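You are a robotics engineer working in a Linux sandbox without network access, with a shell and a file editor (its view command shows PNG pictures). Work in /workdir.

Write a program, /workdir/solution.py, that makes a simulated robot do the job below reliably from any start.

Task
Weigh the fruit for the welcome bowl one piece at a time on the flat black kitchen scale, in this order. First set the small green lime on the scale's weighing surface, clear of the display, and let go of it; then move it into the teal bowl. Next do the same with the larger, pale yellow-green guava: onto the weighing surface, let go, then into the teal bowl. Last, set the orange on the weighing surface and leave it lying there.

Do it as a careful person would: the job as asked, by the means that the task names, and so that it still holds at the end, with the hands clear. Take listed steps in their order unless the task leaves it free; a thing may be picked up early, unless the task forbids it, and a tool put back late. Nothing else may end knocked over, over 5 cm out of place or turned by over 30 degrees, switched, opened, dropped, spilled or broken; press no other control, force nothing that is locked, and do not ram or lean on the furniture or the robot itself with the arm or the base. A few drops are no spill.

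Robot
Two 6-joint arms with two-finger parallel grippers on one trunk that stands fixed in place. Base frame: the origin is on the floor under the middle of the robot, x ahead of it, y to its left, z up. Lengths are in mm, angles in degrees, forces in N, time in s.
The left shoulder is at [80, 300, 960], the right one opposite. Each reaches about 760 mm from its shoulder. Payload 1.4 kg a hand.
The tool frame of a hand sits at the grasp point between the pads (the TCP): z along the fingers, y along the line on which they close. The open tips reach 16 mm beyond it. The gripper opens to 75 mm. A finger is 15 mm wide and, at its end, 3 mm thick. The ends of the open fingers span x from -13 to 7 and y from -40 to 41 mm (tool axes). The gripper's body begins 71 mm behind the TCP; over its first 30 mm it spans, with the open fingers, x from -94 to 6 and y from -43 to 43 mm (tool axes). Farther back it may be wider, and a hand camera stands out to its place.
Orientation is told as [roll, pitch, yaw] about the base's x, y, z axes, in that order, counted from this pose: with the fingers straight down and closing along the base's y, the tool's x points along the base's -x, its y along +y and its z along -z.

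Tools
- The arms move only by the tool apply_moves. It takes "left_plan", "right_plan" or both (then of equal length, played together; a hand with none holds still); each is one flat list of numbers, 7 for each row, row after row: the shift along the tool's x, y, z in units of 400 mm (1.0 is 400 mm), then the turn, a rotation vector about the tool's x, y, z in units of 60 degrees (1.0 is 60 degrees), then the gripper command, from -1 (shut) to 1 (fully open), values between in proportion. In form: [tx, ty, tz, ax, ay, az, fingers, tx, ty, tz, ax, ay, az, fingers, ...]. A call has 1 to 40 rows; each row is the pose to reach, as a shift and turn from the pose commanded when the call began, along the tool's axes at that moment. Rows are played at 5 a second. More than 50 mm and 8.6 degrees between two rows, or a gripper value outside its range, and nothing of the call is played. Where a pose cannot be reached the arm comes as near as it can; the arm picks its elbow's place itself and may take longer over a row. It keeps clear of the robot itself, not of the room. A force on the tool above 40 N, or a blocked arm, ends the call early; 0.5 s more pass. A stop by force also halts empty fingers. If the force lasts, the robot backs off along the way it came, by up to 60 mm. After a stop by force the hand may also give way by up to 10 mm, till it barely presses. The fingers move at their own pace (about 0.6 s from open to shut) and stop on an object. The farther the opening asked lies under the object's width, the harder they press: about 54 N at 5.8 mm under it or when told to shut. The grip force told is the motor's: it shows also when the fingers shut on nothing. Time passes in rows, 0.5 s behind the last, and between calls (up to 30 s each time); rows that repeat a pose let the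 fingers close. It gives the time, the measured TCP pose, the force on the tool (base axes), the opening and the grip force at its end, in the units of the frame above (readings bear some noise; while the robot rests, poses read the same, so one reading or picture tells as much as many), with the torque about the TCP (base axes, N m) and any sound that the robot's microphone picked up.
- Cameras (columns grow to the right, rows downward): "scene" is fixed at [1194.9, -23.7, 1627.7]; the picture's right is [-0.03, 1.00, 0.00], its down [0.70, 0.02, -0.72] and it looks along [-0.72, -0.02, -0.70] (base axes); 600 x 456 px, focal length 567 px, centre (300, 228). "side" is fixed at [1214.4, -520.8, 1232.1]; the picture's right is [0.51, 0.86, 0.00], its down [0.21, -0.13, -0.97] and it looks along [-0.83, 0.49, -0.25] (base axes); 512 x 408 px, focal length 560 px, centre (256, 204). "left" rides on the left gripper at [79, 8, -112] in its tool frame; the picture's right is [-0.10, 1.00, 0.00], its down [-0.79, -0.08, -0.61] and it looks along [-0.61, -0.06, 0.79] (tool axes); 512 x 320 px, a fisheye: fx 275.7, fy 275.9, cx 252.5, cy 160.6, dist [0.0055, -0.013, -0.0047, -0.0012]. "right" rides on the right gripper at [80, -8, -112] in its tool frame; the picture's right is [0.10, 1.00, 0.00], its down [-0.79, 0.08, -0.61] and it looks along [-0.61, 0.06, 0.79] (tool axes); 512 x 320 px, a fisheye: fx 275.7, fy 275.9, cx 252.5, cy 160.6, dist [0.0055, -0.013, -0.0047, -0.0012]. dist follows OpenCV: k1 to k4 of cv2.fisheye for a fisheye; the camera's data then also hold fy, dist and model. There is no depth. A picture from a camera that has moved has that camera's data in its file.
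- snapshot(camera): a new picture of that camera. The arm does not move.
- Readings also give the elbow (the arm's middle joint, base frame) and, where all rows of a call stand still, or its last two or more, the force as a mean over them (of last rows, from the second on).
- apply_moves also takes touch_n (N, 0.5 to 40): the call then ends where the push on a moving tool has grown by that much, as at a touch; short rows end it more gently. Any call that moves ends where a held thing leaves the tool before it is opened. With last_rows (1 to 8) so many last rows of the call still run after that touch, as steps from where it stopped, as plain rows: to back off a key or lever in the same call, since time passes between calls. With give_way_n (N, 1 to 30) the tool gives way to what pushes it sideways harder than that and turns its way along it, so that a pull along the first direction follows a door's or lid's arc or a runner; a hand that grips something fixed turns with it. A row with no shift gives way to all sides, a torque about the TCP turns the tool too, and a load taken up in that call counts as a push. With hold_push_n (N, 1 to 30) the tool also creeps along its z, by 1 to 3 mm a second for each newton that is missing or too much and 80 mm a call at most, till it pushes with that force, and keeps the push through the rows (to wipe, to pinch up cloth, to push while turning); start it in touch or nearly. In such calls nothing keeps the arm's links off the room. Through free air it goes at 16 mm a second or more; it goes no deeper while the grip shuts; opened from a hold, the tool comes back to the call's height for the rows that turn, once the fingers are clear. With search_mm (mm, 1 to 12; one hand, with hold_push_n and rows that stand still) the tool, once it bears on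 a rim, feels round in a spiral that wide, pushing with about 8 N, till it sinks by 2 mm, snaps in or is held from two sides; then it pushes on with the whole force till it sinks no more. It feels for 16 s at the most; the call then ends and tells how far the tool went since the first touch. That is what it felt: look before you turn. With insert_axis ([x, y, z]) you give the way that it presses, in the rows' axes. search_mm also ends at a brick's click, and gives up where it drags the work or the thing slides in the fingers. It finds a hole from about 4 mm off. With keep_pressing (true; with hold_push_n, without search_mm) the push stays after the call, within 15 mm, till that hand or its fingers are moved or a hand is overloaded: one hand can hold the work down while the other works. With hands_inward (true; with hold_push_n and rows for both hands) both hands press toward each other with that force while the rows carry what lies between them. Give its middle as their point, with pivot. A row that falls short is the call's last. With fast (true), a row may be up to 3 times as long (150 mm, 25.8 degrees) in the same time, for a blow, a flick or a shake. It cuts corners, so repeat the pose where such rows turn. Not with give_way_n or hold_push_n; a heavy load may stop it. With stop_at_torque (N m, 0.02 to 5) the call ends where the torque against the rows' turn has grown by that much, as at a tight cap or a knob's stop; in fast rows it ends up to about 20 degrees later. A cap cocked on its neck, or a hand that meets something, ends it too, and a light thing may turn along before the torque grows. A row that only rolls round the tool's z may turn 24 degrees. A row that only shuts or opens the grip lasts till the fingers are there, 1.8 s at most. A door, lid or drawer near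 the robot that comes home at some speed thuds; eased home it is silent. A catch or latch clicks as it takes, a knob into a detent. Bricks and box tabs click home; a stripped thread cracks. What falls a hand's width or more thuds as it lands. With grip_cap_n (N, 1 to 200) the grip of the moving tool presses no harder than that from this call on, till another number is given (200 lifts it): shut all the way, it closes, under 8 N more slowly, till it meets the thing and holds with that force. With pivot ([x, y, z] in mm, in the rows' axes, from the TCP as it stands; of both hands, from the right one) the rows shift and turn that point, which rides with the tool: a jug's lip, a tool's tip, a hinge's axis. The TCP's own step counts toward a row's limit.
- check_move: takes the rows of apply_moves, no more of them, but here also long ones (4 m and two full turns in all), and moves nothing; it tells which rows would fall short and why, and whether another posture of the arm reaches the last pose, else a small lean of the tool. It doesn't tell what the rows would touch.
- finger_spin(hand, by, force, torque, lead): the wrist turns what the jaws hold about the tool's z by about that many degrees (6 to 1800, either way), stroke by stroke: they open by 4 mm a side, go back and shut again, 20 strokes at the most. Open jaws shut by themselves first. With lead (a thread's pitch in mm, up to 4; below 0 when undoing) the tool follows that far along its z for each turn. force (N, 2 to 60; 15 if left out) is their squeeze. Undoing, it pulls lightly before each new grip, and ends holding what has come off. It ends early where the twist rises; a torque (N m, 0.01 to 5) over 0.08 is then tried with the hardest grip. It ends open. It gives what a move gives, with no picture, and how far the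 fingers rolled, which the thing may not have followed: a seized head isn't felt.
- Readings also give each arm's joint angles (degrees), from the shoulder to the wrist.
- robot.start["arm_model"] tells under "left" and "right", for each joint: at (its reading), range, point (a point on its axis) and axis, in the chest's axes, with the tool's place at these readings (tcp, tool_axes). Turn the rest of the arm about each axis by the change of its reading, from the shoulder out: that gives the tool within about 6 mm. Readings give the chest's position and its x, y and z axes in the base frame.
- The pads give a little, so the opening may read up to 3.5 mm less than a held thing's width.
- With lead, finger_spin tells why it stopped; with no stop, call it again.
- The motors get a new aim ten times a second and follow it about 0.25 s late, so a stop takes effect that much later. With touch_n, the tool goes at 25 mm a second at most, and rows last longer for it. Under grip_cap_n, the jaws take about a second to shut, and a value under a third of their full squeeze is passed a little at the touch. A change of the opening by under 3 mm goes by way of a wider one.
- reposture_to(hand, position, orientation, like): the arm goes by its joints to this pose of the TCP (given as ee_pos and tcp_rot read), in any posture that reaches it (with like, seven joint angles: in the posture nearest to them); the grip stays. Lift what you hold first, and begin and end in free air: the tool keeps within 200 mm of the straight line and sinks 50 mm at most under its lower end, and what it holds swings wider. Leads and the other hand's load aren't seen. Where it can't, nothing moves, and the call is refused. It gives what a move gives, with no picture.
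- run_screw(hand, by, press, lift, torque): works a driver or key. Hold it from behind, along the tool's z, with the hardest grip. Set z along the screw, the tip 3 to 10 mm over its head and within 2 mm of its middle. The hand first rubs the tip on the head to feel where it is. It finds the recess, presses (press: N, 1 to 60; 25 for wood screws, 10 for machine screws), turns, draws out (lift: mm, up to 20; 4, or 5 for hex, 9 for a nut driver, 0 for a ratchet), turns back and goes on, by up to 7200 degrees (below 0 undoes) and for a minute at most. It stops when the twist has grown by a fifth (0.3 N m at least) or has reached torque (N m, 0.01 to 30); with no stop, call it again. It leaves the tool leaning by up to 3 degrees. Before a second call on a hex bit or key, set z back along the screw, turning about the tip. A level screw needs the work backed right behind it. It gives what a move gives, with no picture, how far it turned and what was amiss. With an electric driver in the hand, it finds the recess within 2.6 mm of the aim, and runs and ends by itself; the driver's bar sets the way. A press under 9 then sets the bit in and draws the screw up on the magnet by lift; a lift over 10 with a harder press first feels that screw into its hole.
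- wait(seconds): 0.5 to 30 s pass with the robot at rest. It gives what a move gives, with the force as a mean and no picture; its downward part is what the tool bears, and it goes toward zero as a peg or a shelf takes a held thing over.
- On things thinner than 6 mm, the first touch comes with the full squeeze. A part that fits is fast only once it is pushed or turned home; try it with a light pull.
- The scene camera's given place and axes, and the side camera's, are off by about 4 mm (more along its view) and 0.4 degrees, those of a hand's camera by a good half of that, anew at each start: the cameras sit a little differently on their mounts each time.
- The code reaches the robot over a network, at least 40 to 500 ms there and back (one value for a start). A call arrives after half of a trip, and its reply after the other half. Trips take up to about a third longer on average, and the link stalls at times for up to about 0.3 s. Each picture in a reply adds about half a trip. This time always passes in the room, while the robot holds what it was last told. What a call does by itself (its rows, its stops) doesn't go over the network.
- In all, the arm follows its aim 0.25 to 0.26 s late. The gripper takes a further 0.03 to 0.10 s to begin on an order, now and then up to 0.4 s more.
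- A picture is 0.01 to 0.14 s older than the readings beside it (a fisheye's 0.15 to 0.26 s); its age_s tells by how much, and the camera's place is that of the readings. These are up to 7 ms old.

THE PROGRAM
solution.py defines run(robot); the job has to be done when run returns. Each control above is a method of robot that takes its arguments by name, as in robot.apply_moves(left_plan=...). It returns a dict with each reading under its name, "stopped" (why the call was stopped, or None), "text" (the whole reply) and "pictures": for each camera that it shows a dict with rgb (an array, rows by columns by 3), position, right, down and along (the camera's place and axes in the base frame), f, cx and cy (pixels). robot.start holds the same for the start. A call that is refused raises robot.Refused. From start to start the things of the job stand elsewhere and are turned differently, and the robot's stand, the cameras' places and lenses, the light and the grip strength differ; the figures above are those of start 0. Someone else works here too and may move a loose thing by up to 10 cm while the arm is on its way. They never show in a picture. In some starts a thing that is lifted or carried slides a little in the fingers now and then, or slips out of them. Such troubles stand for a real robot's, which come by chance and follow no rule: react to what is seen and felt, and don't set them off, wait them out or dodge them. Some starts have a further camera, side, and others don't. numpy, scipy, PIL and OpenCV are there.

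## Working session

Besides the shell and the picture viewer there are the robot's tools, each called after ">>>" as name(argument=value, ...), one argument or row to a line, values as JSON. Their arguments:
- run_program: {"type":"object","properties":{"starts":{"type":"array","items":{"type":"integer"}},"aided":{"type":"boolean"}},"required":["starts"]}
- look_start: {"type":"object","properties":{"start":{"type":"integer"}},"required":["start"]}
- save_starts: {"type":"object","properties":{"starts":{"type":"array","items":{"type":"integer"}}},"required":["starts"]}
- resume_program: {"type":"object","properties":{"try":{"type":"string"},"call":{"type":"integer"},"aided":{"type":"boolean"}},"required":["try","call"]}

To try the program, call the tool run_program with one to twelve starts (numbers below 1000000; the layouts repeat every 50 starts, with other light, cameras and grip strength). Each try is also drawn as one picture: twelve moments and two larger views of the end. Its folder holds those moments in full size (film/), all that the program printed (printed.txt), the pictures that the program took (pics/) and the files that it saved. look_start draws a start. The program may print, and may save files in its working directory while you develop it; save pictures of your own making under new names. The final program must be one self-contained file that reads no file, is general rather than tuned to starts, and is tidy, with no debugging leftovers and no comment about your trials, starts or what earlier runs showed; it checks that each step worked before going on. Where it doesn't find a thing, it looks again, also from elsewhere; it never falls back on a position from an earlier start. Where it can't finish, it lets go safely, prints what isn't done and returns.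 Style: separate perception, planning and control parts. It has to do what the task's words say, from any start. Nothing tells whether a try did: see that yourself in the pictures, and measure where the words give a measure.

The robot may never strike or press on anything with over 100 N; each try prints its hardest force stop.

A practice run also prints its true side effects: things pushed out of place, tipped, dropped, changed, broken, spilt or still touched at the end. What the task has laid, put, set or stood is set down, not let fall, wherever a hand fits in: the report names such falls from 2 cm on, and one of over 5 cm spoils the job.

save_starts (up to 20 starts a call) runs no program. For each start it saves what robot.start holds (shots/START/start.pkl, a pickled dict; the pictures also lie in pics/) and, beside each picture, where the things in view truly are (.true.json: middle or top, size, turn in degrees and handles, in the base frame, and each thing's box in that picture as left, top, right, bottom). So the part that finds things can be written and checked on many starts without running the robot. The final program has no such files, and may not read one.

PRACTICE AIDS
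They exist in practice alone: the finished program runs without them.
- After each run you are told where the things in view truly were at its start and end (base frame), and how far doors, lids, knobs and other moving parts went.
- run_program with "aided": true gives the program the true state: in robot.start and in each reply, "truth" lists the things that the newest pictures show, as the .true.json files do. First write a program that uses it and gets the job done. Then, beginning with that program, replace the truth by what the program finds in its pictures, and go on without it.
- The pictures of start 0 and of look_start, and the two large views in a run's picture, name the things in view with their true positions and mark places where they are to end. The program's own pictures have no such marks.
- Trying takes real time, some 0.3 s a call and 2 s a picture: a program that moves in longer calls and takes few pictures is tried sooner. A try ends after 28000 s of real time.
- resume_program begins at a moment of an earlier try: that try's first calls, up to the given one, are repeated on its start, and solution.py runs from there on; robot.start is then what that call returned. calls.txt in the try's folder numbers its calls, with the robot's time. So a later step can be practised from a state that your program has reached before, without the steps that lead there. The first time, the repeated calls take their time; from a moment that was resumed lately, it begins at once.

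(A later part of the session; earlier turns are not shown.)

```bash
cd /workdir && ls && wc -l parts/*.py && cat parts/p5_control.py
```

```text
bench.py
bench2.py
bench3.py
build.sh
calib.pkl
calib.py
calib2.py
calib3.py
cases.pkl
colstat.py
data.py
debug_tail.py
jfit.py
keep_013.py
kin_explore.py
lg.sh
lib0.py
lib1.py
load.py
mock.py
o1.txt
o2.txt
parts
parts_013
pics
posefit.pkl
posefit.py
replay.py
runs
scan.py
shots
solution.py
start0
summ.py
t1.py
t2.py
t_bind.py
t_close.py
t_dbg.py
t_dbg2.py
t_fing.py
t_fixed.py
t_hand.py
t_maps.py
t_plan.py
t_plan2.py
t_plan3.py
tools_sheet.py
view
viz.py
vs.py
   69 parts/p0_head.py
  184 parts/p1_geom.py
  288 parts/p2_view.py
  331 parts/p3_belief.py
  340 parts/p4_plan.py
  454 parts/p5_control.py
 1666 total
# ======================================================================================
# Control: one arm
# ======================================================================================

class Hand:
    """Plays joint paths on one soft arm and works its gripper."""

    FRICTION = np.array([0.15, 0.8, 0.6, 0.5, 0.25, 0.2]) * DEG    # by how much a moving joint trails its aim
    HOME = np.array([0, 5, 96, 79, 0, 0]) * DEG
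    LARGEST_LAG = 5 * DEG    # in free air; a joint that trails more isn't aimed where it is thought to be
    TOUCH = 2.5              # N with which the fingers feel for a fruit
    FINGER_STEP = 3.3        # the least change of the opening that the gripper makes directly

    def __init__(self, robot, belief, side):
        self.robot, self.belief, self.side = robot, belief, side
        self.arm = belief.arms[side]
        self.aim = belief.joints[side].copy()
        self.aim_is_exact = False
        self.friction, self.sag = self.FRICTION.copy(), np.zeros(6)
        self.sag_doubt = 1.0 * DEG
        self.fingers = 1.0
        self.squeeze = min(fruit.squeeze for fruit in FRUITS.values())
        self.grip_force = 0.0
        self.hold = None

    @property
    def width(self):
        return self.belief.openings[self.side]

    @property
    def is_home(self):
        return np.abs(self.belief.joints[self.side] - self.HOME).max() < 3 * DEG

    def play(self, aims):
        """Send motor joint vectors as rows."""
        for first in range(0, len(aims), 40):
            (origin, frame), (tcp, axes) = self.arm.pose(self.aim), self.arm.pose(aims[first:first + 40])
            turns = Rotation.from_matrix(frame.T @ axes).as_rotvec(degrees=True)
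            rows = np.c_[(tcp - origin) @ frame / 400, turns / 60, np.full(len(tcp), self.fingers)]
            reply = self.robot.apply_moves(**{self.side + "_plan": rows.ravel().tolist()}, grip_cap_n=self.squeeze)
            self.belief.note_reading(reply)
            self.grip_force = reply[self.side + "_gripper_force"]
            self.aim_is_exact &= "out of reach" not in reply["text"]
            if reply["stopped"]:
                self.aim, self.aim_is_exact = self.belief.joints[self.side].copy(), False
                raise Setback(reply["stopped"])
            self.aim = aims[first:first + 40][-1]

    def follow(self, path, step=16.0, pressing=False):
        """Move along true joint vectors, by step mm a row at most, leading each joint by what it will trail."""
        tcp, axes = self.arm.pose(path)
        lengths = np.maximum(np.linalg.norm(np.diff(tcp, axis=0), axis=1), 260 * angle_between(axes[1:], axes[:-1]))
        run = np.r_[0, np.cumsum(lengths + 1e-6)]
        count = int(1.5 * run[-1] / step) + 2
        stops = ease(np.arange(1, count + 1) / count) * run[-1]
        goals = self.belief.motor_joints(self.side, np.stack([np.interp(stops, run, q) for q in path.T], -1))
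        at, aims = self.belief.joints[self.side], [self.aim]
        first_lag, settled, against = at - self.aim, np.zeros(6), np.zeros(6)
        for goal in goals:
            share = 1 - np.exp(-np.abs(goal - at) / (0.6 * self.friction))
            settled, against = settled + share * (1 - settled), against + share * (np.sign(at - goal) - against)
            at, lag = goal, (1 - settled) * first_lag + settled * self.sag + against * self.friction
            aim = np.clip(goal - lag, self.arm.low + DEG, self.arm.high - DEG)
            aim[2] = max(aim[2], self.arm.straight + 6 * DEG)
            aims.append(aim)
        self.play(self.within_row_limits(np.array(aims + aims[-1:])))
        self.sag_doubt = np.hypot(self.sag_doubt, min(run[-1] / 200, 1.0) * 0.6 * DEG)
        trail = self.belief.joints[self.side] - self.aim
        self.aim_is_exact &= pressing or np.abs(trail).max() < self.LARGEST_LAG
        if self.aim_is_exact and not pressing:
            self.learn_lag(trail - lag, settled, against)

    def learn_lag(self, error, settled, against):
        """Share out what the joints trailed otherwise than foreseen between their sag and their friction."""
        error = np.clip(error, -2 * DEG, 2 * DEG)
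        by_sag, by_friction = self.sag_doubt ** 2 * settled, (0.25 * self.FRICTION) ** 2 * against
        spread = by_sag * settled + by_friction * against + (0.2 * self.FRICTION) ** 2
        self.sag = np.clip(self.sag + by_sag / spread * error, -3 * DEG, 3 * DEG)
        self.friction = np.clip(self.friction + by_friction / spread * error, 0.3 * self.FRICTION, 2.5 * self.FRICTION)
        self.sag_doubt = 0.12 * DEG

    def within_row_limits(self, aims):
        """The aims after the first, with more between those that lie too far apart."""
        tcp, axes = self.arm.pose(aims)
        shifts, turns = np.linalg.norm(np.diff(tcp, axis=0), axis=1), angle_between(axes[1:], axes[:-1])
        sizes = np.maximum(shifts / 45, turns / (8 * DEG))
        return np.vstack([np.linspace(a, b, int(size) + 2)[1:] for a, b, size in zip(aims, aims[1:], sizes)])

    def set_opening(self, width):
        """The fingers go to this opening with the next move."""
        self.fingers = float(np.clip(2 * width / FULL_OPENING - 1, -1, 1))

    def move_fingers(self, width):
        self.set_opening(width)
        self.play(np.tile(self.aim, (3, 1)))
        self.sag_doubt = DEG

    def open(self, width):
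        self.move_fingers(width)
        self.hold = None

    def shut_on(self, name):
        """Feel for a fruit in short steps, which bound the first squeeze, then grip it. Tells whether it is held."""
        fruit, self.squeeze = FRUITS[name], self.TOUCH
        asked = 2 * (fruit.radius + fruit.roundness) - 6
        for _ in range(5):
            self.move_fingers(asked)
            asked = min(asked, self.width) - self.FINGER_STEP
            if self.grip_force > self.TOUCH / 2:
                break
        self.squeeze = fruit.squeeze
        self.move_fingers(asked)
        held = self.holds(name) and self.grip_force > self.TOUCH / 2
        self.set_opening(0.0 if held else asked)
        return held

    def holds(self, name):
        return -11 < self.width - 2 * FRUITS[name].radius < 8 and self.width < FULL_OPENING - 1.2

    def fix_aim(self):
        """Where the commanded pose is in doubt, command the present one anew. The hand has to be in free air."""
        if self.aim_is_exact:
            return
        q = np.clip(self.belief.joints[self.side], self.arm.low + DEG, self.arm.high - DEG)
        tcp, axes = self.arm.pose(q)
        angles = Rotation.from_matrix(axes @ FINGERS_DOWN.T).as_euler("xyz", degrees=True)
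        with suppress(self.robot.Refused):
            reply = self.robot.reposture_to(hand=self.side, position=tcp.tolist(), orientation=angles.tolist(),
                                            like=self.arm.to_reading(q).tolist())
            self.belief.note_reading(reply)
            self.aim, self.aim_is_exact = q, not reply["stopped"]
            self.sag, self.sag_doubt = np.zeros(6), DEG


# ======================================================================================
# Control: the job
# ======================================================================================

class Job:
    """The steps of the task, each done with checks and begun anew after a setback."""

    STEPS = (("lime", "scale"), ("lime", "bowl"), ("guava", "scale"), ("guava", "bowl"), ("orange", "scale"))
    ATTEMPTS = 8
    DISTRUST = 12.0          # the cost by which each attempt speaks for the other arm at the next one
    VIEWPOINTS = ((25, 380, 15), (35, 480, 33), (0, 380, 15), (50, 400, 20), (-20, 420, 22), (12, 540, 42),
                  (25, 270, 5))
    LAST_LOOK = 44.0         # how far before a fruit the hand is lined up by eye
    SET_DOWN_PRESS = 6.0     # mm by which the hand aims below the touch
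    ROLL_PRESS = 8.0

    def __init__(self, robot):
        self.robot = robot
        self.belief = Belief(robot.start)
        self.planner = Planner(self.belief)
        self.hands = {side: Hand(robot, self.belief, side) for side in SIDES}
        self.fixed_cameras = [name for name in ("scene", "side") if name in robot.start["pictures"]]
        self.done, self.set_aside = set(), set()

    # ---- seeing

    def take_in(self, camera, picture):
        view = self.belief.open_view(camera, picture)
        names = list(THINGS)
        for hand in self.hands.values():
            if hand.hold:
                names.remove(hand.hold.name)
                view.hide([self.held_place(hand)], [FRUITS[hand.hold.name].radius], slack=5)
        return set(self.belief.learn(view, names))

    def held_place(self, hand):
        tcp, axes = self.belief.tool_pose(hand.side)
        return tcp + axes @ hand.hold.offset

    def look(self, *cameras):
        """Take in new pictures. Gives the names of the things that they showed."""
        return set().union(*(self.take_in(camera, self.robot.snapshot(camera=camera)["pictures"][camera])
                             for camera in cameras))

    def survey(self, hand, viewpoint):
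        self.travel(hand, self.planner.viewpoint(hand.side, *viewpoint))
        return self.look(hand.side)

    def find(self, *names):
        """Look for things with the fixed cameras, then with the hands from place after place."""
        missing = set(names) - self.look("scene")
        if missing:
            missing -= self.look(*self.fixed_cameras[1:])
        for viewpoint in self.VIEWPOINTS:
            for hand in sorted(self.hands.values(), key=lambda hand: hand.is_home):
                if missing:
                    missing -= self.survey(hand, viewpoint)
            if missing and viewpoint == self.VIEWPOINTS[1]:
                self.belief.known -= missing
                missing -= self.look(*self.fixed_cameras)
        if missing:
            raise Unfinished("found no " + " and no ".join(sorted(missing)))

    def lies_on(self, name):
        place = self.belief.place(name)
        carrier = self.belief.carrier(place)
        on_pan = (np.abs(self.belief.on_scale(place) - PAN_CENTRE) < PAN_HALF - 0.6 * FRUITS[name].radius).all()
        return "scale's edge" if carrier == "scale" and not on_pan else carrier

    def resting_place(self, hand, name):
        """Watch a fruit till it lies still or in the bowl. Gives what it lies on."""
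        before = None
        for _ in range(12):
            self.belief.note_reading(self.robot.wait(seconds=1.0))
            self.belief.loosen(name, 8.0)
            if self.lies_on(name) == "bowl" or name not in self.look(hand.side):
                self.find(name)
            place = self.belief.place(name)
            if self.lies_on(name) == "bowl" or before is not None and np.linalg.norm(place - before) < 2.5:
                break
            before = place
        return self.lies_on(name)

    # ---- moving

    def travel(self, hand, goal):
        for other in self.hands.values():
            if other is not hand:
                self.park(other)
        hand.fix_aim()
        hand.follow(self.planner.route(hand.side, goal, hand.hold), 26.0 if hand.hold else 38.0)

    def park(self, hand):
        if not hand.is_home:
            hand.fix_aim()
            hand.follow(self.planner.route(hand.side, self.belief.true_joints(hand.side, hand.HOME), hand.hold), 38.0)

    def miss(self, hand, pose):
        """How far the hand is from a pose, along the tool's axes."""
        return (pose[0] - self.belief.tool_pose(hand.side)[0]) @ pose[1]

    def go(self, hand, pose, pressing=False):
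        hand.follow(self.planner.line(hand.side, pose), pressing=pressing)

    def reach(self, hand, pose, tolerance, tries):
        """Go straight to a pose and correct what the soft arm leaves over."""
        for _ in range(tries):
            if (np.abs(self.miss(hand, pose)) < tolerance).all():
                return
            self.go(hand, pose)

    def approach(self, hand, stance, back, name, cameras, replan):
        """Stand off from a stance and plan it anew by what is seen from there, till both agree."""
        for _ in range(4):
            self.travel(hand, self.planner.reachable(hand.side, stance.pose(back)))
            if name not in self.look(*cameras):
                self.find(name)
            stance = replan(stance)
            if stance is None:
                raise Setback(f"the hand can't get to the {name} as planned")
            tcp, axes = self.belief.tool_pose(hand.side)
            if np.linalg.norm(stance.pose(back)[0] - tcp) < 25 and angle_between(axes, stance.axes) < 12 * DEG:
                return stance
        raise Setback(f"the {name} doesn't stay in place")

    # ---- taking a fruit

    def follow_fruit(self, hand, name, stance):
        """Set the stance on the fruit as the hand's camera shows it."""
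        if name not in self.look(hand.side):
            raise Setback(f"the {name} isn't before the hand")
        if np.linalg.norm(self.belief.place(name) - stance.centre) > 15:
            raise Setback(f"the {name} has moved")
        stance.centre = self.belief.place(name)

    def roll_closer(self, name, stance):
        """Lay the back of a finger on a fruit and draw it toward the robot as far as it stays on top."""
        hand, back = self.hands[stance.side], self.planner.ROLL_STAND_OFF
        hand.set_opening(0.0)
        stance = self.approach(hand, stance, back, name, [hand.side], lambda like: self.planner.roll(name, like))
        self.reach(hand, stance.pose(14), [2.5, 5, 3], tries=3)
        self.follow_fruit(hand, name, stance)
        self.reach(hand, stance.pose(14), [2.5, 5, 3], tries=2)
        self.go(hand, stance.pose(-self.ROLL_PRESS), pressing=True)
        short = self.miss(hand, stance.pose(0))[2] * unit(stance.axes[:, 2] * [1, 1, 0])
        stroke = self.planner.stroke(stance.axes, stance.offset + short @ stance.axes)
        self.belief.expect(name, stance.centre + stroke / 2, 8.0)
        stance.centre = stance.centre - short + stroke
        self.go(hand, stance.pose(-self.ROLL_PRESS), pressing=True)
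        self.go(hand, stance.pose(back))
        self.resting_place(hand, name)

    def plan_pick(self, name, target):
        """A stance to take a fruit. A far one is first rolled closer, and fruit in the way is set aside."""
        for _ in range(2 * self.ATTEMPTS):
            stance = self.planner.move(name, target)
            if stance and stance.cost < self.planner.STRAINED:
                return stance
            rolling = self.planner.roll(name)
            blocker = self.planner.blocker(name, rolling or stance)
            if blocker and blocker not in self.set_aside:
                self.transfer(blocker, "counter")
                self.set_aside.add(blocker)
            elif rolling:
                self.roll_closer(name, rolling)
            elif stance:
                return stance
            else:
                break
        raise Unfinished(f"no arm can take the {name} to the {target}")

    def pick(self, name, target):
        stance = self.plan_pick(name, target)
        self.planner.distrust[stance.side] += self.DISTRUST
        hand, wish = self.hands[stance.side], Hold(name, stance.offset, stance.axes[2])
        stance = self.approach(hand, stance, self.planner.PICK_STAND_OFF, name, [hand.side],
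                               lambda like: self.planner.pick(hand.side, wish, like))
        hand.set_opening(stance.opening)
        slack = np.clip((stance.opening - 2 * FRUITS[name].radius) / 4, 0.8, 2.5)
        for _ in range(4):
            self.reach(hand, stance.pose(self.LAST_LOOK), [4, slack, 8], tries=3)
            self.follow_fruit(hand, name, stance)
            if (np.abs(self.miss(hand, stance.pose(self.LAST_LOOK))) < [6, 1.4 * slack, 12]).all():
                break
        self.reach(hand, stance.pose(0), [3.5, 6, 4.5], tries=2)
        if (np.abs(self.miss(hand, stance.pose(0))) > [8, 9, 10]).any():
            raise Setback(f"the fingers didn't get round the {name}")
        if not hand.shut_on(name):
            raise Setback(f"the fingers missed the {name}")
        tcp, axes = self.belief.tool_pose(hand.side)
        hand.hold = Hold(name, (stance.centre - tcp) @ axes * [1, 0, 1], axes[2])
        hand.follow(self.planner.lift(hand.side, 32))
        return hand

    # ---- setting it down

    def check_hold(self, hand):
        if not hand.holds(hand.hold.name):
            raise Setback(f"the {hand.hold.name} has slipped out")

    def put(self, hand, target):
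        """Set the held fruit down at the target. Where this hand can't get there, it is set down for another go."""
        name, back = hand.hold.name, self.planner.PUT_STAND_OFF
        self.check_hold(hand)
        stance = self.planner.put(hand.side, hand.hold, target)
        if stance is None and target != "counter":
            return self.put(hand, "scale" if target == "bowl" else "counter")
        if stance is None:
            raise Unfinished(f"there is no room to set the {name} down")
        stance = self.approach(hand, stance, back, "scale" if target == "counter" else target, ["scene", hand.side],
                               lambda like: self.planner.put(hand.side, hand.hold, target, like))
        self.reach(hand, stance.pose(16), 4, tries=2)
        self.check_hold(hand)
        if self.planner.touches_down(name, stance):
            height, stance.centre = stance.centre[2], stance.centre - self.SET_DOWN_PRESS * UP
            self.go(hand, stance.pose(0), pressing=True)
            if self.held_place(hand)[2] > height + 2:
                self.go(hand, stance.pose(0), pressing=True)
        else:
            self.reach(hand, stance.pose(0), 3.5, tries=2)
        if target == "bowl":
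            self.belief.expect(name, self.belief.place("bowl"), 25.0)
        else:
            self.belief.expect(name, self.held_place(hand), 4.0)
        hand.open(stance.opening + 4)
        self.go(hand, stance.pose(back + 15))

    # ---- the steps

    def recover(self):
        """Free the hands after a setback. A fruit that one has lost is sought anew."""
        for hand in self.hands.values():
            if hand.hold and not hand.holds(hand.hold.name):
                self.belief.known.discard(hand.hold.name)
                hand.hold = None
            if not hand.hold and 5 < hand.width < FULL_OPENING - 2 and not hand.is_home:
                hand.open(hand.width + 16)
            if self.belief.tool_pose(hand.side)[0][2] < COUNTER_Z + 100:
                hand.follow(self.planner.lift(hand.side, 55))
            hand.aim_is_exact = False

    def transfer(self, name, target):
        """Bring a fruit to the target and see it lie there, free of the hand."""
        trouble, self.planner.distrust = None, dict.fromkeys(SIDES, 0.0)
        for _ in range(self.ATTEMPTS):
            try:
                if trouble:
                    self.recover()
                    trouble = None
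                hand = next((hand for hand in self.hands.values() if hand.hold), None)
                if hand is None:
                    self.find(name, "scale", "bowl")
                    if self.lies_on(name) == target == "bowl":
                        return
                    hand = self.pick(name, target)
                self.put(hand, target)
                if self.resting_place(hand, name) == target:
                    return
            except (Setback, self.robot.Refused) as setback:
                trouble = setback
        raise Unfinished(f"the {name} didn't get to the {target}" + (f" ({trouble})" if trouble else ""))

    def get_ready(self):
        """Raise both hands and see the counter with every camera, which also tells their errors."""
        for camera in self.fixed_cameras:
            self.take_in(camera, self.robot.start["pictures"][camera])
        for hand in self.hands.values():
            self.park(hand)
        for hand in (self.hands["right"], self.hands["left"]):
            for viewpoint in self.VIEWPOINTS[:2]:
                self.survey(hand, viewpoint)

    def misplaced(self):
        """With the hands out of the way, the last steps whose fruit no longer lies where it was put."""
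        for hand in self.hands.values():
            self.park(hand)
        self.belief.note_reading(self.robot.wait(seconds=2.0))
        if not {"orange", "scale", "bowl"} <= self.look(*self.fixed_cameras):
            self.find("orange", "scale", "bowl")
        return [(name, target) for name, target in dict(self.STEPS).items() if self.lies_on(name) != target]

    def carry_out(self):
        self.get_ready()
        steps = self.STEPS
        for _ in range(3):
            for step in steps:
                self.transfer(*step)
                self.done.add(step)
            steps = self.misplaced()
            self.done -= set(steps)
            if not steps:
                return
        raise Unfinished("the fruit doesn't stay where it is put")

    def withdraw(self):
        """Set down what a hand still holds and take both hands away."""
        for _ in range(3):
            try:
                self.recover()
                for hand in self.hands.values():
                    if hand.hold:
                        self.put(hand, "counter")
                    self.park(hand)
                return
            except (Unfinished, Setback, self.robot.Refused) as trouble:
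                print(f"While withdrawing: {trouble}.")


def run(robot):
    job = Job(robot)
    try:
        job.carry_out()
        for hand in job.hands.values():
            job.park(hand)
        print("Done: the lime and the guava are weighed and in the bowl, and the orange lies on the scale.")
    except (Unfinished, Setback, robot.Refused) as trouble:
        print(f"Stopped: {trouble}.")
        job.withdraw()
        undone = [f"{name} to the {target}" for name, target in job.STEPS if (name, target) not in job.done]
        print("Not done:", ", ".join(undone) or "the last check")
```

```bash
cd /workdir && cat parts/p0_head.py parts/p4_plan.py
```

```text
"""Weigh the lime and the guava and put them into the bowl, then leave the orange on the scale.

Perception fits the outlines of the things to the pictures and feeds one filter, which holds the
places of the things together with the errors of the cameras and of the arms' joints.
Planning searches hand poses and paths that are within reach and clear of everything known.
Control plays them on the soft arms, corrects them by eye and checks every step.

Lengths are in mm and angles in radians, in the base frame, unless a name says otherwise.
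"""
from contextlib import suppress
from dataclasses import dataclass, replace

import cv2
import numpy as np
from scipy.ndimage import map_coordinates
from scipy.spatial.transform import Rotation

DEG = np.pi / 180
UP = np.array([0.0, 0.0, 1.0])
SIDES = ("left", "right")

# The workplace and the sizes of the things in it.
COUNTER_Z = 875.0
COUNTER_FRONT = 380.0
WORK_X = (COUNTER_FRONT, 980.0)
WORK_Y = (-560.0, 560.0)
SCALE_HALF = np.array([85.0, 110.0])     # the scale's own y points to the end with the display
SCALE_HEIGHT = 18.0
PAN_CENTRE = np.array([0.0, -18.0])
PAN_HALF = np.array([73.0, 70.0])
DISPLAY_CENTRE = np.array([0.0, 86.0])
DISPLAY_HALF = np.array([29.0, 12.5])
BOWL_RIM = np.array([105.0, 100.0])
BOWL_HEIGHT = 62.0
BOWL_INSIDE = 82.0                       # a fruit whose middle is within this radius is in the bowl
BOWL_PROFILE = np.array([[0, 5], [38, 5.5], [52, 8], [64, 13], [80, 25], [92, 43], [100, 62.0]])
BOWL_OUTSIDE = np.array([[105, 62], [97, 41], [84, 21], [66, 8], [45, 0], [0, 0.0]])
BOTTLE_RADIUS = 19.0
BOTTLE_HEIGHT = 110.0
CAP_RADIUS = 15.0                        # the bottle is found by its pink cap, taken as a ball
CAP_HEIGHT = 99.0


@dataclass(frozen=True)
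class Fruit:
    radius: float        # across
    squash: float        # upright radius as a share of that
    height: float        # of its middle over what it lies on
    roundness: float     # how far its outline may be from that shape
    hues: tuple
    saturation: float    # the least
    squeeze: float       # N: holds it without bruising it


FRUITS = {"lime": Fruit(21.6, 0.91, 18.5, 1.6, (61, 92), 0.5, 8.0),
          "guava": Fruit(29.1, 1.0, 28.7, 0.5, (39, 63), 0.46, 7.0),
          "orange": Fruit(35.6, 0.97, 34.5, 0.4, (24, 43), 0.7, 11.0)}
FULL_OPENING = 75.0
FINGERTIP = 16.0                         # beyond the TCP


class Setback(Exception):
    """Something went otherwise than planned; the step is begun anew."""


class Unfinished(Exception):
    """A step that can't be done."""


# ======================================================================================
# Planning
# ======================================================================================

class Room:
    """The counter and the known things on it as obstacles."""

    DOUBT = {"bottle": 8.0, "bowl": 0.0}
    FLANKS = (590.0, 415.0)    # the counter beyond this x and this far out to the sides isn't surveyed
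    PARKED = (420.0, 90.0)     # a parked arm takes the room up to this x, and this far inward from its shoulder

    def __init__(self, belief, without=()):
        self.belief = belief
        self.places = {name: belief.place(name) for name in belief.known - set(without)}
        self.flank = max([self.FLANKS[1]] + [abs(belief.place(name)[1]) + 75 for name in without])

    def to_surfaces(self, points):
        over = points[..., 2] - COUNTER_Z
        distance = np.maximum(COUNTER_FRONT - points[..., 0], over)
        if "scale" in self.places:
            outside = np.concatenate([np.abs(self.belief.on_scale(points)) - SCALE_HALF,
                                      over[..., None] - SCALE_HEIGHT], -1)
            to_scale = np.linalg.norm(np.maximum(outside, 0), axis=-1) + np.minimum(outside.max(-1), 0)
            distance = np.minimum(distance, to_scale)
        return distance

    def to_things(self, points):
        distance = np.maximum(self.FLANKS[0] - points[..., 0], self.flank - np.abs(points[..., 1])) + 10
        for name, place in self.places.items():
            if name != "scale":
                distance = np.minimum(distance, distance_to(name, points - place) - self.DOUBT.get(name, 2.0))
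        return distance

    def to_all(self, points):
        return np.minimum(self.to_surfaces(points), self.to_things(points))

    def arm_gap(self, side, q, opening):
        """How clear an arm is of everything, the other arm included. The fingers may come closer than the rest."""
        centres, radii, is_finger = self.belief.arms[side].balls(q, opening)
        other = self.belief.arms[SIDES[1 - SIDES.index(side)]].base[1]
        inward = abs(other) - np.sign(other) * centres[..., 1]
        parked = np.maximum(centres[..., 0] - self.PARKED[0], inward - self.PARKED[1]) - radii
        surfaces = (self.to_surfaces(centres) - radii) * np.where(is_finger, 3, 1)
        things = (self.to_things(centres) - radii) * np.where(is_finger, 2, 1)
        return np.minimum(np.minimum(surfaces, things), parked).min(-1)


@dataclass
class Hold:
    """A fruit in a hand."""
    name: str
    offset: np.ndarray = None     # its middle in the tool frame
    upright: np.ndarray = None    # the direction that was up when it lay, in the tool frame


@dataclass
class Stance:
    """How a hand stands at a fruit. While a search runs, the arrays hold many stances."""
    side: str
    centre: np.ndarray       # of the fruit
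    axes: np.ndarray
    offset: np.ndarray       # the fruit's middle in the tool frame
    way: np.ndarray          # from where the hand comes
    opening: float
    numbers: np.ndarray      # what the search varied
    cost: float = 0.0

    def pose(self, back):
        return self.centre - act(self.axes, self.offset) + back * self.way, self.axes


def cheapest(cost, low, high, near=None):
    """The cheapest point in a box, by differential evolution. With near, it keeps close to that point."""
    random, count, span = np.random.default_rng(0), 60, np.maximum(high - low, 1e-9)
    if near is None:
        points, anchor, pull = random.uniform(low, high, (8 * count, len(low))), low, 0.0
    else:
        anchor, pull = np.clip(near, low, high), 150.0
        points = np.clip(anchor + np.linspace(0, 0.08, count)[:, None] * span * random.normal(size=(count, len(low))),
                         low, high)

    def rating(points):
        return cost(points) + pull * (((points - anchor) / span) ** 2).sum(1)

    ratings = rating(points)
    order = np.argsort(ratings)[:count]
    points, ratings = points[order], ratings[order]
    for _ in range(110):
        if np.median(ratings) - ratings.min() < 0.3:
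            break
        leaders = points[random.choice(np.argsort(ratings)[:count // 5], count)]
        steps = leaders - points + random.permutation(points) - random.permutation(points)
        steps *= random.uniform(0.3, 0.9, (count, 1)) * (random.random(steps.shape) < 0.85)
        children = np.clip(points + steps, low, high)
        tried = rating(children)
        better = tried < ratings
        points[better], ratings[better] = children[better], tried[better]
    best = points[ratings.argmin()]
    return best, cost(best[None])[0]


class Planner:
    """Finds stances and routes for the arms, in true joint angles."""

    LEAST_BEND = 11 * DEG    # a straighter elbow doesn't hold its place
    LEAST_GAP = 4.0
    ROUTE_GAP = 30.0
    STRAINED = 45.0          # the cost from which a better stance is worth some work
    BARRED = 1000.0          # the cost from which a stance can't be used
    PICK_STAND_OFF = 100.0
    PUT_STAND_OFF = 55.0
    ROLL_STAND_OFF = 35.0
    HIGHEST_RELEASE = 36.0   # over the bowl's wall; that high only over another fruit, or where no hand fits in
    EASY_REACH = 695.0       # from the arm's base
    FARTHEST_PICK = 745.0
    PAD_MIDDLE = np.array([-3.0, 0.0, 0.0])
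    PAD_RANGE = np.array([[-5.0, 0.0, 0.0], [1.5, 0.0, 9.0]])
    TURN_RANGE = np.array([[0, -40, -100], [80, 40, 100]]) * DEG    # tilt, yaw and roll
    RISE = np.array([0, -1, 0, 1, 0, 0])    # the joints' motion that lifts the hand without turning it

    def __init__(self, belief):
        self.belief = belief
        self.distrust = dict.fromkeys(SIDES, 0.0)    # a cost for an arm that has already tried the present step

    def joints(self, side, tcp, axes):
        """Joint vectors for poses, and the elbow's bend, which is below zero where the arm can't take them."""
        arm = self.belief.arms[side]
        q = arm.solve(tcp, axes)
        motor = self.belief.motor_joints(side, q)
        bend = np.minimum(q[..., 2], motor[..., 2]) - arm.straight
        bend = bend - np.linalg.norm(arm.pose(q)[0] - tcp, axis=-1) * DEG / 2
        return q, np.minimum(bend, 10 * (np.minimum(motor - arm.low, arm.high - motor).min(-1) - 2 * DEG))

    def strain(self, stance, room, distance, carried=None):
        """The cost of coming close to things and of stretching the arm on the way into stances."""
        back = np.array([0, 0.15, 0.35, 0.6, 1.0])[:, None] * distance
        tcp, axes = stance.pose(back[..., None])
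        q, bend = self.joints(stance.side, tcp, axes)
        gap, bend = room.arm_gap(stance.side, q, stance.opening).min(0), bend.min(0)
        cost = 30 * (np.maximum(22 - gap, 0) / 18) ** 2 + 20 * (np.maximum(28 - bend / DEG, 0) / 17) ** 2
        breach = np.maximum(self.LEAST_GAP - gap, 0) + np.maximum(self.LEAST_BEND - bend, 0) / DEG
        if carried:
            fruit_gap = room.to_all(tcp + act(axes, stance.offset)) - FRUITS[carried].height
            cramped = np.maximum(np.minimum(0.25 * back, 8) - fruit_gap, 0).max(0)
            cost, breach = cost + 2 * cramped ** 2, breach + np.maximum(cramped - 7, 0)
        return cost + self.BARRED * ((breach > 0) + breach)

    def search(self, side, ranges, opening, cost, like, locate=np.copy):
        """The cheapest stance, or None. The ranges give the lowest and the highest of the fruit's spot, its offset,
        the hand's turns and the steepness of its way; locate makes the fruit's middle from the spot."""
        def build(numbers):
            centre, offset, (tilt, yaw, roll, steep) = locate(numbers[..., :3]), numbers[..., 3:6], numbers.T[6:]
            axes = hand_axes(self.belief.arms[side].azimuth(centre) + yaw, tilt, roll)
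            way = unit(steep[..., None] * UP - (1 - steep[..., None]) * axes[..., 2])
            return Stance(side, centre, axes, offset.copy(), way, opening, numbers)

        numbers, least = cheapest(lambda numbers: cost(build(numbers)), *np.column_stack(ranges), like and like.numbers)
        if least < self.BARRED:
            return replace(build(numbers), cost=least)
        return like and self.search(side, ranges, opening, cost, None, locate)

    def awkwardness(self, stance, hold):
        """The cost of a hand that is turned askew, or that holds a fruit otherwise than wished."""
        tilt, yaw, roll = stance.numbers.T[6:9] / DEG
        cost = ((tilt - 25) / 25) ** 2 + 3 * (yaw / 30) ** 2 + 4 * (roll / 90) ** 2 + 30 * stance.axes[:, 2, 1] ** 2
        cost += (stance.offset - (self.PAD_MIDDLE if hold.offset is None else hold.offset)) ** 2 @ [0.6, 0, 0.2]
        return cost if hold.upright is None else cost + 25 * (1 - stance.axes[:, 2] @ hold.upright)

    def pick(self, side, hold, like=None):
        """A stance to take a fruit where it lies, so that it is then held about as wished."""
        room, place = Room(self.belief, [hold.name]), self.belief.place(hold.name)

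        def cost(stance):
            askew = 3 * stance.numbers[:, 9]
            return self.strain(stance, room, self.PICK_STAND_OFF) + self.awkwardness(stance, hold) + askew

        opening = min(2 * FRUITS[hold.name].radius + 22, FULL_OPENING)
        return self.search(side, ([place, place], self.PAD_RANGE, self.TURN_RANGE, [0, 0.3]), opening, cost, like)

    def nearer_arm(self, name):
        return min(self.belief.arms.values(), key=lambda arm: arm.radius(self.belief.place(name)))

    def loose_fruit(self, besides):
        names = self.belief.known & set(FRUITS) - {besides}
        return [name for name in names if self.belief.carrier(self.belief.place(name)) == "counter"]

    def to_lane(self, name, points):
        """Distance, seen from above, from the line along which an arm reaches for a fruit."""
        lane = np.linspace(self.belief.place(name), self.nearer_arm(name).base, 100)[:50]
        return np.linalg.norm((points[..., None, :] - lane)[..., :2], axis=-1).min(-1)

    def blocker(self, name, stance):
        """Another fruit that cramps a stance at this one or, with no stance, lies on the way to it; or None."""
        for other in self.loose_fruit(name):
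            place = self.belief.place(other)
            if stance is None:
                gap = self.to_lane(name, place) - 90
            else:
                arm = self.belief.arms[stance.side]
                centres, radii, _ = arm.balls(arm.solve(*stance.pose(0)), stance.opening)
                gap = (distance_to(other, centres - place) - radii).min()
            if gap < 18:
                return other
        return None

    # Each landing gives the range of spots for a fruit, its middle for each spot, and the cost of such stances.

    def landing_on_scale(self, side, name):
        """Spots are shifts from the middle of the weighing surface."""
        middle = self.belief.place("scale") + turn(2, self.belief.heading("scale"))[:, :2] @ PAN_CENTRE
        middle[2] = self.belief.rest_height(name, middle)[0]
        return ([[-25, -25, 0], [25, 25, 0]], lambda spots: middle + spots,
                lambda stance: 0.03 * (stance.numbers[:, :2] ** 2).sum(1))

    def landing_in_bowl(self, side, name):
        """Spots are a distance from the bowl's axis, a direction and a gap over the bowl's wall."""
        middle = self.belief.place("bowl")
        toward_arm = self.belief.arms[side].azimuth(middle) + np.pi

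        def locate(spots):
            across, direction, gap = spots.T
            return middle + np.stack([across * np.cos(toward_arm + direction), across * np.sin(toward_arm + direction),
                                      height_in_bowl(name, across) + gap], -1)

        def descent(stance):
            rolled = stance.centre[:, 2] - middle[2] - height_in_bowl(name, 0.0)
            fallen = Room(self.belief, [name]).to_all(stance.centre) - FRUITS[name].radius
            return 0.025 * rolled ** 2 + 0.25 * np.maximum(fallen, 0) ** 2 + 0.05 * stance.numbers[:, 2] ** 2

        return [[0, -np.pi, 0], [BOWL_INSIDE - 3, np.pi, self.HIGHEST_RELEASE]], locate, descent

    def landing_on_counter(self, side, name):
        """Spots are shifts from a place before the arm; they are to be clear of other things and of their lanes."""
        fruit, room = FRUITS[name], Room(self.belief, [name])
        middle = np.array([COUNTER_FRONT + 110, self.belief.arms[side].base[1], COUNTER_Z + fruit.height])

        def crowding(stance):
            beside_scale = np.maximum(np.abs(self.belief.on_scale(stance.centre)) - SCALE_HALF, 0)
            gaps = [np.linalg.norm(beside_scale, axis=1), room.to_things(stance.centre)]
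            gaps += [self.to_lane(other, stance.centre) - 60 for other in self.loose_fruit(name)]
            short = np.maximum(fruit.radius + 50 - np.min(gaps, 0), 0)
            return 0.05 * short ** 2 + 0.0002 * (stance.numbers[:, :2] ** 2).sum(1)

        return [[-40, -190, 0], [60, 190, 0]], lambda spots: middle + spots, crowding

    def put(self, side, hold, target, like=None):
        """A stance to set a fruit down on the scale, in the bowl or out of the way on the counter."""
        landings = {"scale": self.landing_on_scale, "bowl": self.landing_in_bowl, "counter": self.landing_on_counter}
        room, (spots, locate, landing_cost) = Room(self.belief, [hold.name]), landings[target](side, hold.name)

        def cost(stance):
            strain = self.strain(stance, room, self.PUT_STAND_OFF, hold.name)
            return strain + self.awkwardness(stance, hold) + landing_cost(stance) - 2 * stance.numbers[:, 9]

        opening = min(2 * FRUITS[hold.name].radius + (4 if target == "bowl" else 12), FULL_OPENING)
        offsets = self.PAD_RANGE if hold.offset is None else [hold.offset] * 2
        return self.search(side, (spots, offsets, self.TURN_RANGE, [0.1, 0.8]), opening, cost, like, locate)

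    def touches_down(self, name, stance):
        return Room(self.belief, [name]).to_all(stance.centre) < FRUITS[name].radius + 3

    def move(self, name, target):
        """The stance to take a fruit with the arm and grip that can best bring it to the target, or None."""
        best, best_cost = None, np.inf
        for side in [self.nearer_arm(name).side] if target == "counter" else SIDES:
            if self.belief.arms[side].radius(self.belief.place(name)) < self.FARTHEST_PICK:
                put = self.put(side, Hold(name), target)
                wish = put and Hold(name, put.offset, put.axes[2] if target != "bowl" else None)
                pick = put and self.pick(side, wish)
                if pick and pick.cost + put.cost + self.distrust[side] < best_cost:
                    best, best_cost = pick, pick.cost + put.cost + self.distrust[side]
        return best

    @staticmethod
    def stroke(axes, offset):
        """How far a finger can be drawn back over a fruit, which rolls half as far, and still lie on it."""
        return -2 * np.maximum(FINGERTIP - 6 - offset[..., 2:], 3) * unit(axes[..., 2] * [1, 1, 0])

    def roll(self, name, like=None):
        """A stance with the back of a shut finger on top of a far fruit, to roll it closer, or None."""
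        room, place, arm = Room(self.belief, [name]), self.belief.place(name), self.nearer_arm(name)
        if arm.radius(place) < self.EASY_REACH:
            return None

        def cost(stance):
            tilt, yaw = stance.numbers.T[6:8] / DEG
            drawn = replace(stance, centre=stance.centre + self.stroke(stance.axes, stance.offset) - 4 * UP)
            strain = np.maximum(*(self.strain(end, room, self.ROLL_STAND_OFF) for end in (stance, drawn)))
            return strain + 3 * (stance.offset[:, 2] + 10) + yaw ** 2 / 8 + (tilt - 80) ** 2 / 10

        stances = []
        for sign in (1, -1) if like is None else [np.sign(like.numbers[8])]:
            offsets = [[-3, -sign * (FRUITS[name].radius + 4), z] for z in (-10, FINGERTIP - 3)]
            turns = np.array([[65, -12, 90 * sign], [88, 12, 90 * sign]]) * DEG
            stances.append(self.search(arm.side, ([place, place], offsets, turns, [1, 1]), 0.0, cost, like))
        return min(filter(None, stances), key=lambda stance: stance.cost, default=None)

    def viewpoint(self, side, inward, radius, tilt):
        """Joints that hold the hand's camera over the counter; inward is the swing toward the middle."""
        arm = self.belief.arms[side]
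        heading = inward * DEG * (1 if side == "right" else -1)
        tcp = arm.base + radius * turn(2, heading)[:, 0]
        tcp[2] = COUNTER_Z + 165
        return arm.solve(tcp, hand_axes(heading, tilt * DEG, 0.0))

    def lift(self, side, height):
        """A joint path that lifts the hand from where it is."""
        q, arm = self.belief.true_joints(side), self.belief.arms[side]
        return np.linspace(q, q + self.RISE * height / arm.radius(arm.chain(q)[0][2]), 3)

    def route(self, side, goal, hold):
        """A joint path from the present pose that arches as little as keeps it clear."""
        arm, start = self.belief.arms[side], self.belief.true_joints(side)
        room = Room(self.belief, [hold.name] if hold else [])
        progress = np.linspace(0, 1, 31)
        lifts = np.arange(0, 41, 2.0)
        paths = start + np.outer(ease(progress), goal - start)
        paths = paths + lifts[:, None, None] * DEG * np.outer(np.sin(np.pi * progress), self.RISE)
        motor = np.clip(self.belief.motor_joints(side, paths), arm.low + 2 * DEG, arm.high - 2 * DEG)
        paths = self.belief.true_joints(side, motor)
        gaps = room.arm_gap(side, paths, self.belief.openings[side])
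        tcp, axes = arm.pose(paths)
        if hold:
            gaps = np.minimum(gaps, room.to_all(tcp + act(axes, hold.offset)) - FRUITS[hold.name].radius)
        from_ends = [gaps[0, k] + 0.3 * np.linalg.norm((tcp - tcp[0, k])[..., :2], axis=-1) for k in (0, -1)]
        shortfall = np.maximum(np.minimum(self.ROUTE_GAP, np.minimum(*from_ends)) - gaps, 0).max(1)
        return paths[np.argmin(shortfall + 0.6 * lifts)]

    def reachable(self, side, pose):
        q, bend = self.joints(side, *pose)
        if bend < -2 * DEG:
            raise Setback("a pose is out of reach")
        shortage = max(self.LEAST_BEND - 2 * DEG - bend, 0)
        return q + shortage * np.array([0, -0.5, 1, -0.5, 0, 0]) * (q[2] < 45 * DEG)

    def line(self, side, pose):
        """A joint path that takes the TCP straight to a pose nearby."""
        arm = self.belief.arms[side]
        points, axes = arm.pose(np.linspace(self.belief.true_joints(side), self.reachable(side, pose), 9))
        return arm.solve(np.linspace(points[0], points[-1], 9), axes)
```

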